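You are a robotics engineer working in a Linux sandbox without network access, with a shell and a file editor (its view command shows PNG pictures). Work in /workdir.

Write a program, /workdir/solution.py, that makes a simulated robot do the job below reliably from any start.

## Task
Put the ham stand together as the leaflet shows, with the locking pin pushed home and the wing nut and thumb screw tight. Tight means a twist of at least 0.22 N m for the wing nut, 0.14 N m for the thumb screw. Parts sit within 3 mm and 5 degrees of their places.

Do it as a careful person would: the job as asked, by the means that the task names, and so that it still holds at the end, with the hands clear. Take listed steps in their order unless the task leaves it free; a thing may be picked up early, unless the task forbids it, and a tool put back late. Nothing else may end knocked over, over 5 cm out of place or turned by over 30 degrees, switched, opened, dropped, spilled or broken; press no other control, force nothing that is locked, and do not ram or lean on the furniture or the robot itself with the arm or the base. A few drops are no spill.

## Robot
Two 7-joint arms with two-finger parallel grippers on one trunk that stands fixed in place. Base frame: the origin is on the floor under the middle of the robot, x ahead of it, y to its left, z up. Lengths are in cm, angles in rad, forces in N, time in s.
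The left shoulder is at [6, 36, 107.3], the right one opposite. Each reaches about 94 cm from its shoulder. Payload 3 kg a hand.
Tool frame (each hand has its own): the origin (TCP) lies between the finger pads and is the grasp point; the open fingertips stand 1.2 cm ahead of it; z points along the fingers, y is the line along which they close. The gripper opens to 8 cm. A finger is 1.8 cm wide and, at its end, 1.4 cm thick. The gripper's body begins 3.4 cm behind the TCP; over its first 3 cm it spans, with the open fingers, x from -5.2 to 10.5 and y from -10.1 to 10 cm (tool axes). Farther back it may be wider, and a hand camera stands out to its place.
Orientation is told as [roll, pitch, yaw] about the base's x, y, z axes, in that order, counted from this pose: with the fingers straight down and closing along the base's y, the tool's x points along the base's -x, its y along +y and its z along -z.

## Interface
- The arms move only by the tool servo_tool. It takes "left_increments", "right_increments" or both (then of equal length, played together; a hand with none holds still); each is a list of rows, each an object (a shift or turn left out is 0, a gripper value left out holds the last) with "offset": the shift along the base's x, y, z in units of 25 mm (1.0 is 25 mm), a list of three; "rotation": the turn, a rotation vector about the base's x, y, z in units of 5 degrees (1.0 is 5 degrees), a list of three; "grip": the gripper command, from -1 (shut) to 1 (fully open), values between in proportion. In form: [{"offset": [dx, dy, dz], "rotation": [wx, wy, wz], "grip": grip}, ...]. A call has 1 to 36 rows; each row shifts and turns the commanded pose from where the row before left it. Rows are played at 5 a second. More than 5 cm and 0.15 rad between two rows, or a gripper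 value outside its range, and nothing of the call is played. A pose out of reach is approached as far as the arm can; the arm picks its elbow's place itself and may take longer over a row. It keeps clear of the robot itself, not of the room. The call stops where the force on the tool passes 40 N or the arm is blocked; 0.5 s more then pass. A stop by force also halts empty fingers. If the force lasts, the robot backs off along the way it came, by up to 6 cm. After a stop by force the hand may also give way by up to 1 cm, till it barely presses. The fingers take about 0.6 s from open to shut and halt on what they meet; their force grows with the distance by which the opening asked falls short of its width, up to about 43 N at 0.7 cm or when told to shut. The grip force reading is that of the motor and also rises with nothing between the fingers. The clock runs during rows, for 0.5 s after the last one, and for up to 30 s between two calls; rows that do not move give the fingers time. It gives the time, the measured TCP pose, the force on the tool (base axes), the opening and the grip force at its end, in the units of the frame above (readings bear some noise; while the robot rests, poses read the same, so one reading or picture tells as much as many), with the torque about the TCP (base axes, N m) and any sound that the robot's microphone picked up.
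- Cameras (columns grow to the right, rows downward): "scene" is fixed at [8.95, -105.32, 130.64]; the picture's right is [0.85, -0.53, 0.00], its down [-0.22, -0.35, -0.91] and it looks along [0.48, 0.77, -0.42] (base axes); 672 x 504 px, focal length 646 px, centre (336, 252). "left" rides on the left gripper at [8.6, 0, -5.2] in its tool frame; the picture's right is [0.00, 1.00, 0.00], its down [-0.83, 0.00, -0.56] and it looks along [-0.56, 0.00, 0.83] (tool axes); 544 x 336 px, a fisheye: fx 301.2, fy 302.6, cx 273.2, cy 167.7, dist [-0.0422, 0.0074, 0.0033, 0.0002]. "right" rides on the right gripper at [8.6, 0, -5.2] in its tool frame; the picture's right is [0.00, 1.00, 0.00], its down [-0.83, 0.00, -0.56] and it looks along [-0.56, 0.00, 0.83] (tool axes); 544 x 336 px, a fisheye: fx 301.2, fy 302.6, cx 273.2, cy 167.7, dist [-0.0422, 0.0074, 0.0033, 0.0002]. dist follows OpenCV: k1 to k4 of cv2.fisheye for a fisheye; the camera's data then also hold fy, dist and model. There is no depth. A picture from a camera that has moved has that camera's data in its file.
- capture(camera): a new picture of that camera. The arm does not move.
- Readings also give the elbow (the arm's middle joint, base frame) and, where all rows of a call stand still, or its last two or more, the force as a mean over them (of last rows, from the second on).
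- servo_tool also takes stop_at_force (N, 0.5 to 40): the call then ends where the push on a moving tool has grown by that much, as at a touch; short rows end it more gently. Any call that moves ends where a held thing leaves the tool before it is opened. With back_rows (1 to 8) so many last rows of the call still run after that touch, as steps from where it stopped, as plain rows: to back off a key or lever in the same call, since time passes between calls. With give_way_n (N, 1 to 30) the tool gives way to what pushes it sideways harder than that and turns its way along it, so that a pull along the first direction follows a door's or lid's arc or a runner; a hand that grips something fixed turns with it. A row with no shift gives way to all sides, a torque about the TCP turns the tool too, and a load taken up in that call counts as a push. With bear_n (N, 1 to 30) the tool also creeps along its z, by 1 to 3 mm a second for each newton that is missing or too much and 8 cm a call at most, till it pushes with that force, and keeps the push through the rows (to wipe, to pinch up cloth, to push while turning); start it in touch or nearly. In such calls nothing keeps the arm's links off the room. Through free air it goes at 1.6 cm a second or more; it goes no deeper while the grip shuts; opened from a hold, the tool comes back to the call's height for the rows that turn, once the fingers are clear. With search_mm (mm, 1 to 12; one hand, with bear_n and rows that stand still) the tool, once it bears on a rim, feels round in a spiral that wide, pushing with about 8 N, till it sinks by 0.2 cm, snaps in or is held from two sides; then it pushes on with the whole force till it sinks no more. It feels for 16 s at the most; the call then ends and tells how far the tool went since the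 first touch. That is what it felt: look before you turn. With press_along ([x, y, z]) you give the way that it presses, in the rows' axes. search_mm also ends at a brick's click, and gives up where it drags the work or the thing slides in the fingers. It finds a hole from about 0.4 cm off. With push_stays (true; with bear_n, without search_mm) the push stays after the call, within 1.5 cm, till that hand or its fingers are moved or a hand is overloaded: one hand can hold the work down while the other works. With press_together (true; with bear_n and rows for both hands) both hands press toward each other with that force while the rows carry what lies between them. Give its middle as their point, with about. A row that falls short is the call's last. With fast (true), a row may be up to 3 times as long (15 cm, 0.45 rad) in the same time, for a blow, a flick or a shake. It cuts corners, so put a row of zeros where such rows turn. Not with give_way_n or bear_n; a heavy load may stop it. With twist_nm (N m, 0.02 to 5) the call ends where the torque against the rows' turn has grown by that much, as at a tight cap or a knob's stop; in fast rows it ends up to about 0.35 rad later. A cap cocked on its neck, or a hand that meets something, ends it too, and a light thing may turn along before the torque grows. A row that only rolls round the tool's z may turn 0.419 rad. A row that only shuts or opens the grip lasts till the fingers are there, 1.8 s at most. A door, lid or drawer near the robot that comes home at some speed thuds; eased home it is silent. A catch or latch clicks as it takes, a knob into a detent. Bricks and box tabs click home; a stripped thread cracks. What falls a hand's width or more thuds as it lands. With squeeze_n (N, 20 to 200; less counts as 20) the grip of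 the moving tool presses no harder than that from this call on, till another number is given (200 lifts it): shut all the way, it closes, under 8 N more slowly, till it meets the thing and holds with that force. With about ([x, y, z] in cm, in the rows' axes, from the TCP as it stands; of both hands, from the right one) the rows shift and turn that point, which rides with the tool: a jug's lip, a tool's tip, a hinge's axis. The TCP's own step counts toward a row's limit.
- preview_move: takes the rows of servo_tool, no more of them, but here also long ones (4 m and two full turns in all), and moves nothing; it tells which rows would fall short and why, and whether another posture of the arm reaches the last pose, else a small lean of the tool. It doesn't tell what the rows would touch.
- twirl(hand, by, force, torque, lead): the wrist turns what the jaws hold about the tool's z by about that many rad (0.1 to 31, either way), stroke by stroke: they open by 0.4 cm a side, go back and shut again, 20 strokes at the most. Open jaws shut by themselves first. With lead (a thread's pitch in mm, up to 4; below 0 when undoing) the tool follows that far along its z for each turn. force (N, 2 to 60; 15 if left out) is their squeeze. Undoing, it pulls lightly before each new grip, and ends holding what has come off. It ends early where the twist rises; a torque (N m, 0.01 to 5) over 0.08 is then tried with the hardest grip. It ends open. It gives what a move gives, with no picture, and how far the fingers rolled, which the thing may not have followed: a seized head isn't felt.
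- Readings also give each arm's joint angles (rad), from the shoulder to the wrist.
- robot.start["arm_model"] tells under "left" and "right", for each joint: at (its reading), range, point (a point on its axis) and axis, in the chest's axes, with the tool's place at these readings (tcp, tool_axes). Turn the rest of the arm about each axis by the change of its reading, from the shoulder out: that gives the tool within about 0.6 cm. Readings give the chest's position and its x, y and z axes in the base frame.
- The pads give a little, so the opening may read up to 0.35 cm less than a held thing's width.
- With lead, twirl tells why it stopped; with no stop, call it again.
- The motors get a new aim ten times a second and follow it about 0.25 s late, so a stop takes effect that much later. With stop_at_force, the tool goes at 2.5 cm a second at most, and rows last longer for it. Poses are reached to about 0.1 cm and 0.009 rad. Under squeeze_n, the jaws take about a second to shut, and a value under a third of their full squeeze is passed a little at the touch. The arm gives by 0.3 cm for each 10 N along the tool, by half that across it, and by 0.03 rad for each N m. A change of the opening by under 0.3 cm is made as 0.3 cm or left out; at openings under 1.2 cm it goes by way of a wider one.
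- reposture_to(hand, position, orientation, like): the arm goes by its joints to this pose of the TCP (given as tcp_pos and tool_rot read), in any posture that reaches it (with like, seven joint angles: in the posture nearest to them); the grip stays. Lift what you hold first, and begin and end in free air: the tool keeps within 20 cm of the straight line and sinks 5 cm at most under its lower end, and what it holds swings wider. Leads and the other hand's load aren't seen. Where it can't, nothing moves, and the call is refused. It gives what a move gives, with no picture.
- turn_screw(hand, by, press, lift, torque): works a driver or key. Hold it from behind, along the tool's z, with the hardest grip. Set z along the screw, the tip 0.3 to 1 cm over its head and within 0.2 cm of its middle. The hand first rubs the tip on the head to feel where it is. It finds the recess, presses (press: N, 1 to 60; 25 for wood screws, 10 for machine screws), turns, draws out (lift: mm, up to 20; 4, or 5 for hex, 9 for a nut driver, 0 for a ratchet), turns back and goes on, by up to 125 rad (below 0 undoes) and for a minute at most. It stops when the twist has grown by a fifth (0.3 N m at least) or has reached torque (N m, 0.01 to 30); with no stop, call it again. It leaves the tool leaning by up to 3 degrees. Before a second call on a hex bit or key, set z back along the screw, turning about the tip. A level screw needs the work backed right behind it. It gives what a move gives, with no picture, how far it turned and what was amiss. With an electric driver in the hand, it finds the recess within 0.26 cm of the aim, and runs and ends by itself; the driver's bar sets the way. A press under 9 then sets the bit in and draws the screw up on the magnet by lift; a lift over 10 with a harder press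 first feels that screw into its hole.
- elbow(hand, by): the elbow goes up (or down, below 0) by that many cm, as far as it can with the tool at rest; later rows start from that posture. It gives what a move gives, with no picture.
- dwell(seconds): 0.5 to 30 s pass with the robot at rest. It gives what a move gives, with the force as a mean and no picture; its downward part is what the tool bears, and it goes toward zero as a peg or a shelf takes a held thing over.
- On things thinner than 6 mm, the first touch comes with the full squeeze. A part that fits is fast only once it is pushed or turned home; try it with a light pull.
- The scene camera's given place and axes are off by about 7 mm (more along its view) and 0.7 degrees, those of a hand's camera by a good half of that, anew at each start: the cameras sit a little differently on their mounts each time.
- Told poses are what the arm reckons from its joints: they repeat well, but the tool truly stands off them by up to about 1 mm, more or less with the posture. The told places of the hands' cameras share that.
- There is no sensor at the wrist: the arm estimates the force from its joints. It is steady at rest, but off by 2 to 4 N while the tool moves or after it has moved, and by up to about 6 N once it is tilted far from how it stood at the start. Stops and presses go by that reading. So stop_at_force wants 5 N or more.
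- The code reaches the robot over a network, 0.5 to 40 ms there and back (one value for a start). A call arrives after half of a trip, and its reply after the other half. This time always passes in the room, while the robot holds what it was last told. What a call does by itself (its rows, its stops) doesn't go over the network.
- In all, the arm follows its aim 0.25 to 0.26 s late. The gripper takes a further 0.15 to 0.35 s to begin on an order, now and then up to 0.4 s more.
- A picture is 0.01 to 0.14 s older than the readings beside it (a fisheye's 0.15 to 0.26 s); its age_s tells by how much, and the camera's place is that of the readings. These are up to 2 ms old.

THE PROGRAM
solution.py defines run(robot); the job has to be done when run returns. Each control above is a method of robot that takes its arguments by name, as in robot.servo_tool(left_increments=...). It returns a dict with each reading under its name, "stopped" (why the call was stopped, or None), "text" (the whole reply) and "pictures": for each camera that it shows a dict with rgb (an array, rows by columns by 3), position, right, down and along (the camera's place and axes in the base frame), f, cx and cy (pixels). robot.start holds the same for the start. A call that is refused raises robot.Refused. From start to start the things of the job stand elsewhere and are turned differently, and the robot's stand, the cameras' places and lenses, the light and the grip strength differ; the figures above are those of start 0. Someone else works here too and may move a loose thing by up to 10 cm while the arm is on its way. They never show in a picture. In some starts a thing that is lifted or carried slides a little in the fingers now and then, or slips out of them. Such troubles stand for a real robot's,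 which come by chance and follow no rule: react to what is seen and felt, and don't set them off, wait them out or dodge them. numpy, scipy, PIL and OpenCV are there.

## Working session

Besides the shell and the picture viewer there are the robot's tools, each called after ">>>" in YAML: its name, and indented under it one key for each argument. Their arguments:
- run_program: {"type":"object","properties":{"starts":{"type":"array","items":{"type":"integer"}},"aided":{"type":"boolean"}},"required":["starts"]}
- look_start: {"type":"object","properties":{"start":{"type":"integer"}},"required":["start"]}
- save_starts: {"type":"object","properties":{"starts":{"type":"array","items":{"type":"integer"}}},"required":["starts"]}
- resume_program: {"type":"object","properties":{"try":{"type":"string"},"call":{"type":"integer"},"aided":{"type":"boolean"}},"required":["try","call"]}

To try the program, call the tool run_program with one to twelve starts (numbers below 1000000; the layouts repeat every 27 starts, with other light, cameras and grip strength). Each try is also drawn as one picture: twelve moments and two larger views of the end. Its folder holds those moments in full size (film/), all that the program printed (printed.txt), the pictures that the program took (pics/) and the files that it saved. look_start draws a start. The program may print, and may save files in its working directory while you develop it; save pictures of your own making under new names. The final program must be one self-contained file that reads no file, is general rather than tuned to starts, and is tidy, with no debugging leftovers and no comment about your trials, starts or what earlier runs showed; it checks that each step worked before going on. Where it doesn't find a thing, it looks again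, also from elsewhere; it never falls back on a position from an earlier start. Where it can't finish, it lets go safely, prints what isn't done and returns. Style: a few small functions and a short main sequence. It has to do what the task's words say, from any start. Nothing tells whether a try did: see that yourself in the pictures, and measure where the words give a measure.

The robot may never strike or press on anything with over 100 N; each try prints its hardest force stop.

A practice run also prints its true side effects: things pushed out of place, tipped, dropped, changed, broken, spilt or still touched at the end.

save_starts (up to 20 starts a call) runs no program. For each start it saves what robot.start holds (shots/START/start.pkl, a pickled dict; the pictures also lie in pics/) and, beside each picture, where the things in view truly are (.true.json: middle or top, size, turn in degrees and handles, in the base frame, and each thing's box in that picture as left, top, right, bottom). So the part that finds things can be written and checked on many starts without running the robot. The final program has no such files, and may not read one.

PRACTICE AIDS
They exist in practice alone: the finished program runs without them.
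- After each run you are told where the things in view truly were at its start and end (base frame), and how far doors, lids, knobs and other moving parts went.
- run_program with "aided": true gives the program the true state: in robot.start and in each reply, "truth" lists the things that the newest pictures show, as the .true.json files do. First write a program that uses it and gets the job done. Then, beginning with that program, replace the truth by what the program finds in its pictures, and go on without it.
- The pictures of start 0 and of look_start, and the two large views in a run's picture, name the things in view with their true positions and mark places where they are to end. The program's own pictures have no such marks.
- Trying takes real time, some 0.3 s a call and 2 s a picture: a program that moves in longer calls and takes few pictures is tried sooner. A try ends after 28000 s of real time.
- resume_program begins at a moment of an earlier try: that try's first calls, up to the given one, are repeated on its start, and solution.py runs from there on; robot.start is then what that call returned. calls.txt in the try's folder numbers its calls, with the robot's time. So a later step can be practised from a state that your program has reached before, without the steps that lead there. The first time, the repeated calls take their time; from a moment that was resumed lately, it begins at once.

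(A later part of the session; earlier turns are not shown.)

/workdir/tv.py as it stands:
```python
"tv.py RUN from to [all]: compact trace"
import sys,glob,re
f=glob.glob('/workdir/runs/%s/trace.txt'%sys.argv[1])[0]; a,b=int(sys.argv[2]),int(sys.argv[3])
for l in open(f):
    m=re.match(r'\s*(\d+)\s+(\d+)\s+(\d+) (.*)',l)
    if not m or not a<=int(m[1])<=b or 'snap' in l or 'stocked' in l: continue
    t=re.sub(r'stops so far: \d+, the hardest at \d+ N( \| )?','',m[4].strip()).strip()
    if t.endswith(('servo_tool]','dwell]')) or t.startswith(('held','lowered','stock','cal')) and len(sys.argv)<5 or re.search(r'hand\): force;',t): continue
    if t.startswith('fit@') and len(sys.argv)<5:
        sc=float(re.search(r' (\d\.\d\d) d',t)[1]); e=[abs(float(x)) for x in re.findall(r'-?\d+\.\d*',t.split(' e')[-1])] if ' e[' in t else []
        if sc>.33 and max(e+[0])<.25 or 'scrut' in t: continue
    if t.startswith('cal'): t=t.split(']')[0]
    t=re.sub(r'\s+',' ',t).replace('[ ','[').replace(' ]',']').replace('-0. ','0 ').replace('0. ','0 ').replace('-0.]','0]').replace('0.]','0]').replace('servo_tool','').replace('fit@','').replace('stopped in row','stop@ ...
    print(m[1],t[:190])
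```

```bash
cd /workdir; python tv.py 029_start2 70 235 | cut -c1-230; python tv.py 029_start2 790 830 | cut -c1-200; sed -n 84,90p runs/029_start2/calls.txt | cut -c1-250
```

```text
70 close dish 0.46 [58.7 32.6 81.5]
85 [85 ] stop@ 28 (right hand): the held thing left the tool; 
87 Trouble with the first block: the base does not slide round
87 at install:1453 turn_base:1305
138 [138 ] stop@ 35 (right hand): the held thing left the tool; 
140 Trouble with the first block: the base does not slide round
140 at install:1453 turn_base:1305
144 INSTALL second block
144 pick second block right cost 7.0 w6.00 at [0 -0.88 3.98] z [0 0.71 -0.71] to [49. -26. 83.]
165 hover v40 base 0.10 d[0.29 0.14 -0.02] [0 0 -0.1] e[-5.5 -9. 0]
165 Trouble with the second block: the base is not where it was
165 at install:1455 stand_in:1277 offer:1271 hover:1163
222 pick second block left cost 2.6 w6.00 at [0 -0.6 3.35] z [0 0.5 -0.87] to [52. -10 83.]
230 Trouble with the second block: the hand met something on its way to the second block
230 at install:1455 stand_in:1277 offer:1270 fetch:1226 pick:1132
234 INSTALL spike
234 pick spike left cost 0.9 w2.36 at [0 0 2.95] z [0 0 -1.] to [54. -5. 81.]
807 bear right 5 [0.07 0.03 -0.12] [0 0 0.1] [-1.4, -2.5, 5.9] [-18.08 21.95 97.09]
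811 pick wing nut right cost 10.2 w3.92 at [0.16 0.81 1.87] z [-0.17 -0.85 -0.5] to [79. -14. 102.]
823 Trouble with the wing nut: the right arm finds no free way
823 at install:1455 screw_on:1407 offer:1271 hover:1155 travel:927 travel:549 route:541
84 261.2 s servo_tool
85 267.2 s servo_tool
86 269.9 s servo_tool
87 271.4 s servo_tool
88 272.4 s servo_tool
89 274.3 s servo_tool
90 275.2 s servo_tool
```

View /workdir/runs/029_start2/film.png

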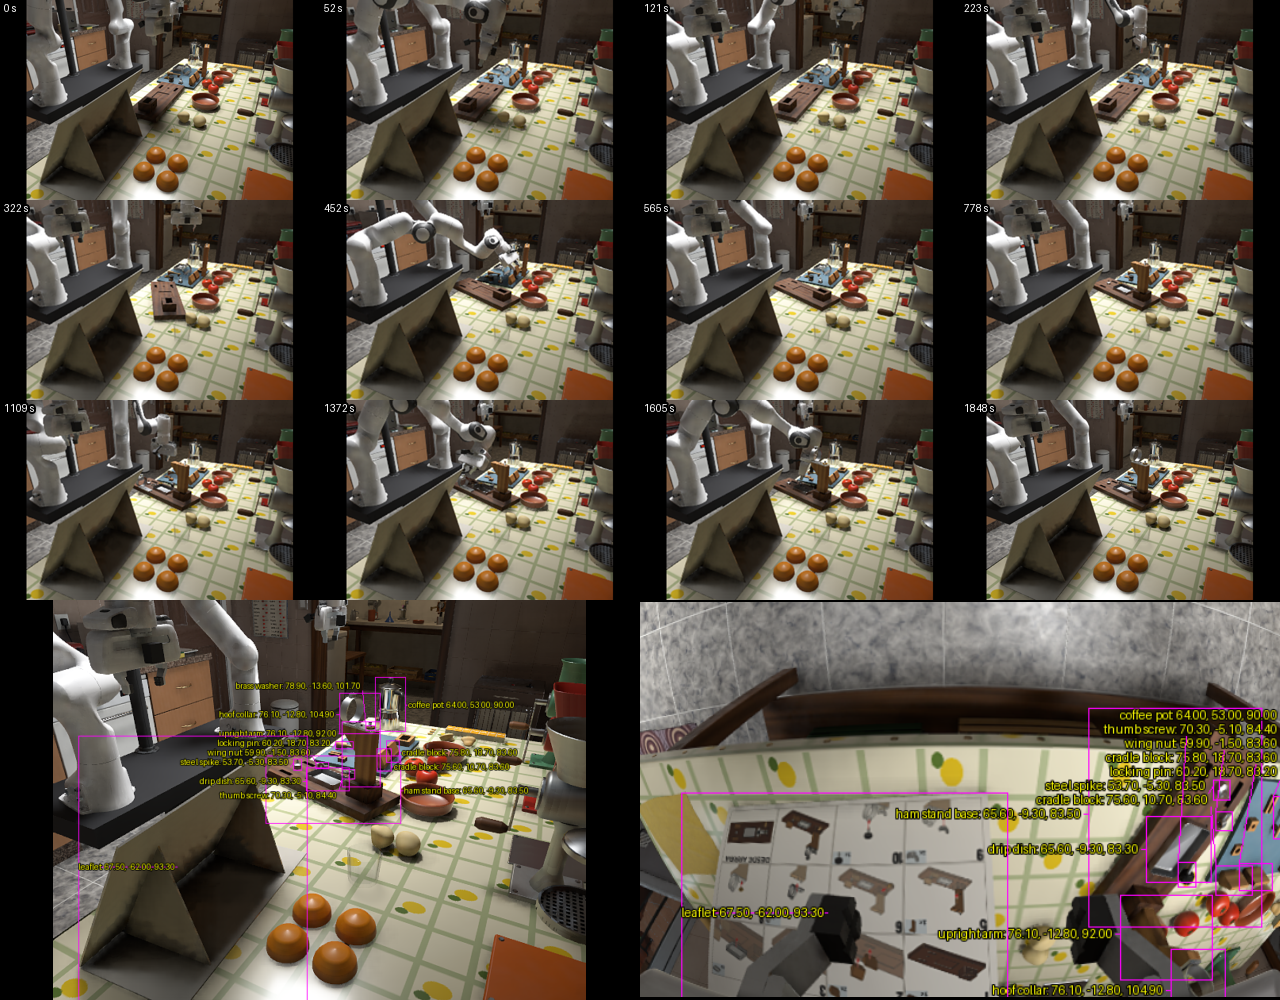

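```bash
cd /workdir && ls && wc -l src/*.py && cat src/a_geo.py src/b_parts.py
```

```text
__pycache__
build.py
cam.py
core.py
dev.py
devv.py
dv.py
exp.py
fake.py
harness.py
lay.py
leaning.pkl
mfit.py
off0.pkl
off1.pkl
p1.py
p2.py
p3.py
p4.py
p5.py
p6.py
p7.py
pics
runs
shots
solution.py
src
start0
t1.py
t10.py
t11.py
t12.py
t13.py
t14.py
t15.py
t2.py
t3.py
t4.py
t5.py
t6.py
t7.py
t8.py
t9.py
tab.py
tv.py
v1.py
v2.py
why.py
why2.py
  177 src/a_geo.py
  141 src/b_parts.py
  254 src/c_arm.py
  210 src/d_see.py
   97 src/e_plan.py
  211 src/f_bench.py
  140 src/g_steps.py
  245 src/h_job.py
 1475 total
"""Puts the ham stand together as its leaflet shows.  Lengths in cm; a pose is a 4 x 4 matrix."""
import collections
import contextlib
import functools
import itertools

import cv2
import numpy as np
from scipy.sparse.csgraph import dijkstra
from scipy.spatial import ConvexHull
from scipy.spatial.transform import Rotation

X, Y, Z = np.eye(3)


# ---------------------------------------------------------------- poses

def pose(at=(0, 0, 0), axes=None):
    out = np.eye(4)
    out[:3, 3] = at
    if axes is not None:
        out[:3, :3] = axes
    return out


def shift(x=0., y=0., z=0.):
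    return pose((x, y, z))


def turn(axis, degrees):
    return pose(axes=Rotation.from_rotvec(unit(axis) * np.radians(degrees)).as_matrix())


@functools.cache
def turns(fold):
    """The turns about z after which a thing of so many folds looks alike."""
    return np.array([turn(Z, 360 * k / fold) for k in range(fold)])


def unit(v):
    return v / (np.linalg.norm(v, axis=-1, keepdims=True) + 1e-12)


def inv(p):
    return np.linalg.inv(p)


def carry(p, points):
    """Points given in the frame of a pose, or of each of many poses, in the outer frame."""
    at = p[..., :3, 3]
    return np.asarray(points) @ np.swapaxes(p[..., :3, :3], -1, -2) + (at if p.ndim == 2 else at[..., None, :])


def nudge(p, step):
    """The pose shifted by step[:3] and turned about its own origin by the rotation vector step[3:]."""
    return pose(p[:3, 3] + step[:3], Rotation.from_rotvec(step[3:]).as_matrix() @ p[:3, :3])


def gap(a, b):
    """The step that nudges pose a into pose b."""
    return np.r_[b[:3, 3] - a[:3, 3], Rotation.from_matrix(b[:3, :3] @ a[:3, :3].T).as_rotvec()]


def apart(a, b):
    """Distance in cm and angle in degrees between two poses."""
    step = gap(a, b)
    return np.linalg.norm(step[:3]), np.degrees(np.linalg.norm(step[3:]))


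def heading(p):
    return np.degrees(np.arctan2(p[1, 0], p[0, 0]))


# ---------------------------------------------------------------- shapes

def box(x0, x1, y0, y1, z0, z1):
    return np.array(list(itertools.product((x0, x1), (y0, y1), (z0, z1))), float)


def lathe(*profile, at=np.eye(4), n=24):
    """A round body about z from (radius, height) pairs."""
    a = (np.arange(n) + .5) * 2 * np.pi / n
    return carry(at, np.vstack([np.c_[r * np.cos(a), r * np.sin(a), np.full(n, h)] for r, h in profile]))


def prism(axis, lo, hi, *outline):
    """An outline in the other two axes, drawn out along one axis."""
    return np.array([np.insert(np.array(p, float), axis, w) for p in outline for w in (lo, hi)])


def skin(corners, step):
    """Points spread over the surface of a convex body."""
    hull = ConvexHull(corners)
    points = [hull.points[hull.vertices]]
    for triangle in hull.points[hull.simplices]:
        n = int(np.ptp(triangle, axis=0).max() / step * 2) + 1
        points.append(np.array([(i, j, n - i - j) for i in range(n + 1) for j in range(n + 1 - i)]) @ triangle / n)
    points = np.vstack(points)
    return points[np.unique(np.floor(points / step), axis=0, return_index=True)[1]]


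class Convex:
    def __init__(self, points):
        self.hull = ConvexHull(points)
        self.planes = self.hull.equations[np.unique(self.hull.equations.round(4) + 0., axis=0, return_index=True)[1]]

    def depth(self, points):
        """How far points lie outside (above 0) or inside."""
        return (points @ self.planes[:, :3].T + self.planes[:, 3]).max(-1)

    def span(self, points, rays):
        """Where rays enter and leave."""
        out = points @ self.planes[:, :3].T + self.planes[:, 3]
        rate = rays @ self.planes[:, :3].T + 1e-9
        t = -out / rate
        return np.where(rate < 0, t, 0).max(1).clip(0), np.where(rate > 0, t, 1e9).min(1)

    def edges(self, step):
        """Rows of place, direction, the normals of both faces and the length that the row stands for."""
        hull = self.hull
        for face, (corners, others) in enumerate(zip(hull.simplices, hull.neighbors)):
            for k, other in enumerate(others):
                m, n = hull.equations[[face, other], :3]
                if face < other and m @ n < .9995:
                    a, b = hull.points[np.delete(corners, k)]
                    count = max(1, round(np.linalg.norm(b - a) / step))
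                    for t in (np.arange(count) + .5) / count:
                        yield np.r_[a + t * (b - a), unit(b - a), m, n, np.linalg.norm(b - a) / count]


class Solid:
    """Convex bodies less convex hollows."""

    def __init__(self, bodies, hollows=()):
        self.bodies, self.hollows = [Convex(b) for b in bodies], [Convex(h) for h in hollows]
        self.corners = np.vstack(bodies)
        self.low, self.high = self.corners.min(0), self.corners.max(0)
        self.middle = (self.low + self.high) / 2
        self.radius = np.linalg.norm(self.corners - self.middle, axis=1).max()

    def depth(self, points):
        depth = np.min([b.depth(points) for b in self.bodies], 0)
        return np.max([depth] + [-h.depth(points) for h in self.hollows], 0)

    def hides(self, points, eye):
        rays = unit(eye - points)
        start = points + .04 * rays
        hollows = [h.span(start, rays) for h in self.hollows]
        hidden = np.zeros(len(points), bool)
        for body in self.bodies:
            enter, leave = body.span(start, rays)
            for lo, hi in hollows * 2:
                enter = np.where((lo <= enter + .01) & (hi > enter), hi, enter)
            hidden |= (leave > enter + .02) & (enter < np.linalg.norm(eye - points, axis=1))
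        return hidden


class Shape(Solid):
    """A solid with the edges that a camera can see of it."""

    def __init__(self, bodies, hollows=(), step=.3):
        super().__init__(bodies, hollows)
        rows = np.array([row for c in self.bodies + self.hollows for row in c.edges(step)])
        at, way, m = rows[:, :3], rows[:, 3:6], rows[:, 6:9]
        ring = [at + .015 * (np.cos(a) * m + np.sin(a) * np.cross(way, m)) for a in np.arange(.05, 6.3, np.pi / 18)]
        filled = np.mean([self.depth(p) < 0 for p in ring], 0)
        sharp = abs(filled - .5) > .07
        keep = (filled > .02) & (filled < .98) & (sharp | ((m * rows[:, 9:12]).sum(1) > .85))
        self.rows, self.sharp = rows[keep], sharp[keep]

    def outline(self, eye):
        """The edge rows seen from a place in the shape's own frame."""
        toward = eye - self.rows[:, :3]
        rim = ((toward * self.rows[:, 6:9]).sum(1) > 0) != ((toward * self.rows[:, 9:12]).sum(1) > 0)
        rows = self.rows[self.sharp | rim]
        return rows[~self.hides(rows[:, :3], eye)]



# ---------------------------------------------------------------- the hand

HAND = [np.vstack([box(-1.9, 1.9, -10.2, 10.2, -3.5, -3.4), box(-3.1, 3.1, -10.2, 10.2, -10, -7.5)]),
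        box(-5.4, -3, -1.5, 1.5, -8.6, -4.8), box(7.3, 11, -1.5, 1.5, -8.4, -4.7),
        prism(1, -1.2, 1.2, (3, -10.3), (3, -8.3), (8, -6.3), (8, -8.3))]
FINGER = [box(-.9, .9, 0, 1.4, -.45, 1.25), prism(0, -1, 1, (.3, -.45), (1.4, -.45), (2.6, -2.2), (2.6, -3.4), (.8, -3.4))]
HAND_SKIN = np.vstack([skin(body, 1.2) for body in HAND])
FINGER_SKIN = np.vstack([skin(body, .5) for body in FINGER])


def fingers(width):
    return [turn(Z, side) @ shift(y=width / 2) for side in (0, 180)]


def hand_points(width):
    return np.vstack([HAND_SKIN] + [carry(finger, FINGER_SKIN) for finger in fingers(width)])


# ---------------------------------------------------------------- the parts

ROUND = 12
SLACK = .8


class Kind(Shape):
    """A part that goes home along its own -z by a stroke and looks alike after one of so many folds about z.

    A pinch is where the jaws can take it: a point, the line of closing, the width there and a cost;
    a low one may also be taken so far aside, with the pads' corners.
    A rest is a turn after which it lies still on a level top; a small part may also lean in any way.
    The first so many rests are steady enough to put it down in.
    """

    def __init__(self, bodies, hollows=(), fold=1, stroke=0., pinches=(), rests=((X, 0),), steady=1, step=.2):
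        super().__init__(bodies, hollows, step)
        self.fold, self.stroke, self.steady = fold, stroke, steady
        self.skin = np.vstack([skin(body, .8) for body in bodies])
        self.grasps = [grasp for pinch in pinches for grasp in self.grasps_at(*pinch)]
        self.rests = self.leans = [self.lowered(turn(*rest)) for rest in rests]
        if self.radius < 3 and len(rests) > 1:
            self.leans = [self.lowered(turn(X, tilt) @ turn(Z, spin)) for tilt in range(0, 181, 20)
                          for spin in range(0, 360 // fold if tilt % 180 else 1, 30)]

    def grasps_at(self, at, across, width, cost, aside=0.):
        """Tool poses all round a pinch at which the hand stays clear of the rest of the part."""
        points, across = hand_points(width + SLACK), unit(np.array(across))
        places = [(aside, .95), (-aside, .95)] if aside else [(0, .4), (0, .7), (0, .95)]
        for side, angle, (x, lead) in itertools.product((1, -1), range(0, 360, 15), places):
            ahead = turn(across, angle)[:3, :3] @ unit(np.cross(across, np.cross(across, Y if across[2] > .8 else Z)))
            tool = pose(at, np.c_[np.cross(side * across, ahead), side * across, ahead]) @ shift(x, 0, -lead)
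            if (self.fold % 2 or across[2] or side > 0) and self.depth(carry(tool, points)).min() > .1:
                back = max(3.5, 2.5 - carry(inv(tool), self.skin)[abs(carry(inv(tool), self.skin)[:, 0]) < 2.2, 2].min())
                yield Grasp(tool, width, back, cost + 2 * lead ** 2)

    def lowered(self, at):
        """The part so turned, on a level top, with its middle over the origin."""
        return shift(*-carry(at, self.middle)[:2], -carry(at, self.corners)[:, 2].min()) @ at

    def headings(self, rests, degrees):
        """The rests, turned in steps to every heading that looks different."""
        poses = []
        for rest in rests:
            arc = 360 / self.fold if abs(rest[2, 2]) > .99 else 360
            count = 1 if arc == 360 / ROUND else int(np.ceil(arc / degrees))
            poses += [turn(Z, yaw) @ rest for yaw in np.arange(count) * arc / count]
        return poses


Grasp = collections.namedtuple('Grasp', 'tool width back cost')
RING = shift(3.05, 0, 3.72) @ turn(Y, 90)
WING = np.array([(.7, .25), (1.6, .47), (1.96, 1.38), (1.84, 2.28), (1.33, 2.28), (.7, 1.24)])


def tray(x, y, r, z):
    """A flat rectangle with rounded corners."""
    return np.vstack([lathe((r, z), at=shift(a * (x - r), b * (y - r)), n=16) for a in (1, -1) for b in (1, -1)])


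BLOCK = Kind([prism(0, -3, 3, (-1.18, 0), (1.41, 0), (1.41, 1.2), (-.38, 4.53), (-1.18, 4.53)), box(-2.48, 2.48, -.69, .69, -1.55, 0)],
             stroke=1.65, pinches=[((0, -.6, 3.7), X, 6, .3), ((0, -.4, 3), X, 6, 0), ((0, -.1, 1.8), X, 6, 0), ((0, .115, .9), Y, 2.6, .5)],
             rests=[(X, 90), (X, -118.2), (Y, 90), (Y, -90), (X, 7.5)], steady=4)
SPIKE = Kind([lathe((.54, 0), (.54, 1.6)), lathe((1.19, 1.6), (1.19, 2.8), (.5, 3.1)), lathe((.5, 3.1), (.15, 4.6))],
             fold=ROUND, stroke=1.6, pinches=[((0, 0, 2.55), Y, 2.36, 0)], rests=[(X, 0), (X, 68)], step=.15)
DISH = Kind([np.vstack([tray(5.48, 3.48, .75, 2), tray(5.35, 3.35, .65, 0)])], [np.vstack([tray(5.38, 3.38, .7, 2), tray(5.08, 3.05, .45, .12)])],
            fold=2, stroke=.3, pinches=[((0, 0, 1.3), Y, 7, 0), ((3, 0, 1.3), Y, 7, .5), ((-3, 0, 1.3), Y, 7, .5)], step=.3)
UPRIGHT = Kind([box(-2.5, 2.5, -1.5, 1.5, 0, 20), prism(1, -1.5, 1.5, (2.5, 14.07), (7.2, 18.67), (7.2, 20), (2.5, 20)),
                lathe((.31, 20), (.31, 22.13), at=shift(-.6)), lathe((.2, 20), (.2, 20.95), at=shift(2))],
               [lathe((.52, -1.5), (.52, 1.5), at=shift(z=4.2) @ turn(X, 90))], stroke=6, step=.3,
               pinches=[((x, 0, z), Y, 3, 0) for x, z in ((1, 18.8), (-1, 18.8), (4, 18.8), (-1, 15), (-1, 11))]
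               + [((0, 0, z), X, 5, 0) for z in (12.5, 9.5)] + [((0, 0, z), X, 5, 1) for z in (6, 2.5)],
               rests=[(X, 0), (X, 90), (X, -90), (Y, -90)], steady=3)
PIN = Kind([lathe((.27, 0), (.435, .45), (.435, 5.46)), lathe((.8, 5.46), (.99, 6.3), (.99, 9.27), (.64, 9.7))],
           fold=ROUND, stroke=5.5, pinches=[((0, 0, 7), Y, 1.96, 0)], rests=[(X, 90)])
COLLAR = Kind([box(-4.75, 4.75, -1.5, 1.5, 0, .4), lathe((3.31, -1.1), (3.31, 1.1), at=RING, n=48), lathe((.96, 6.8), (.96, 7.9), at=shift(3.05))],
              [lathe((.455, 0), (.455, .4), at=shift(-2.95)), lathe((.35, 0), (.35, .4), at=shift(-.35)),
               lathe((3, -1.1), (3, 1.1), at=RING, n=48), lathe((.43, 6.3), (.43, 7.9), at=shift(3.05))],
              stroke=2.13, pinches=[((3.05, 0, 6.7), X, 2.2, 0), ((3.05, 3.1, 3.72), X, 2.2, .5), ((3.05, -3.1, 3.72), X, 2.2, .5)],
              rests=[(X, 0), (X, 56.4), (X, -56.4), (Y, -132), (Y, 95)])
WASHER = Kind([lathe((1.225, 0), (1.225, .4))], [lathe((.45, 0), (.45, .4))],
              fold=ROUND, stroke=1.73, pinches=[((0, 0, .5), Y, 2.45, 0)], step=.15)
NUT = Kind([lathe((.91, 0), (.755, 1.22))] + [prism(1, -.17, .17, *WING * (side, 1)) for side in (1, -1)], [lathe((.43, 0), (.43, 1.22))],
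           fold=2, stroke=1.33, rests=[(X, 118.9), (X, 0), (X, 97)], steady=3, step=.12,
           pinches=[((0, 0, 1.6), X, 3.94, 0), ((0, 0, 1.35), X, 3.94, .1), ((0, 0, 1.38), X, 3.94, .5, .5),
                    ((0, 0, 1.4), (1, .2, 0), 3.92, 2), ((0, 0, 1.4), (1, -.2, 0), 3.92, 2),
                    ((0, -.47, .84), (0, .483, .875), 1.9, 2), ((0, 0, .8), Z, 1.62, 2), ((.35, 0, 1), Z, 1.85, 4)])
SCREW = Kind([lathe((.36, 0), (.36, 2.4)), lathe((.79, 2.4), (.79, 2.8)), lathe((1.5, 2.8), (1.5, 4.08), (1.36, 4.2))],
             fold=ROUND, stroke=2.4, pinches=[((0, 0, 3.55), Y, 2.9, 0), ((0, 0, 1.2), Y, .72, 1)], rests=[(X, 68.3), (X, 180)], steady=2, step=.15)

BASE = Shape([box(-20, 20, -7.49, 7.49, 0, 2.8), box(-17.2, -9.8, -3.125, 3.125, 2.8, 7)],
             [box(-16.17, -10.83, -1.56, 1.56, 1, 7), box(-5.63, 5.63, -3.64, 3.64, 2.55, 2.8),
              lathe((.54, -3.125), (.54, 3.125), at=shift(-13.5, 0, 5.2) @ turn(X, 90)), lathe((.65, .8), (.65, 2.8), at=shift(12.5))]
             + [box(9.94, 15.06, y - .76, y + .76, 1.1, 2.8) for y in (-4.7, 4.7)], step=.5)
BOARD = Shape([box(-17.5, 17.5, -12.5, 12.5, 0, 1.4), box(-16.1, -8.7, 5.85, 11.15, 1.4, 3.4),
               box(13.35, 15.65, 1.85, 4.15, 1.4, 2.2), box(13.35, 15.65, -4.65, -2.35, 1.4, 2.6),
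               box(9.7, 10.45, -9.85, -6.15, 1.4, 2.2), box(11.15, 11.9, -9.85, -6.15, 1.4, 2.2),
               box(3.55, 6.45, -9.95, -9.15, 1.4, 3.2), box(4.35, 5.65, -3.25, -2.35, 1.4, 3.2)],
              [box(-14.98, -9.82, 6.92, 10.08, 1.4, 3.4)]
              + [box(x - 2.53, x + 2.53, 9.15, 10.65, .5, 1.4) for x in (4.5, 12.5)], step=.5)

# Where the board's holders keep their parts.
HOLDERS = {
    'first block': shift(12.5, 9.8, 2.1), 'second block': shift(4.5, 9.8, 2.1), 'spike': shift(14.5, 3, .6),
    'upright': shift(-12.4, 8.5, 1.35), 'pin': shift(5, -1.05, 3.2) @ turn(X, 90), 'washer': shift(10.8, -8, 2.2),
    'thumb screw': shift(14.5, -3.5, .4),
}

# Name: kind, the part that takes it, and its place in that part's frame; in the leaflet's order.
LEAFLET = {
    'first block': (BLOCK, 'base', shift(12.5, -4.7, 2.83)),
    'second block': (BLOCK, 'base', shift(12.5, 4.7, 2.83) @ turn(Z, 180)),
    'spike': (SPIKE, 'base', shift(12.5, 0, 1.2)),
    'dish': (DISH, 'base', shift(0, 0, 2.5)),
    'upright': (UPRIGHT, 'base', shift(-13.5, 0, 1)),
    'pin': (PIN, 'base', shift(-13.5, 2.33, 5.2) @ turn(X, 90)),
    'collar': (COLLAR, 'upright', shift(2.35, 0, 20)),
    'washer': (WASHER, 'upright', shift(-.6, 0, 20.4)),
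    'wing nut': (NUT, 'upright', shift(-.6, 0, 20.8)),
    'thumb screw': (SCREW, 'collar', shift(3.05, 0, 5.5)),
}
```

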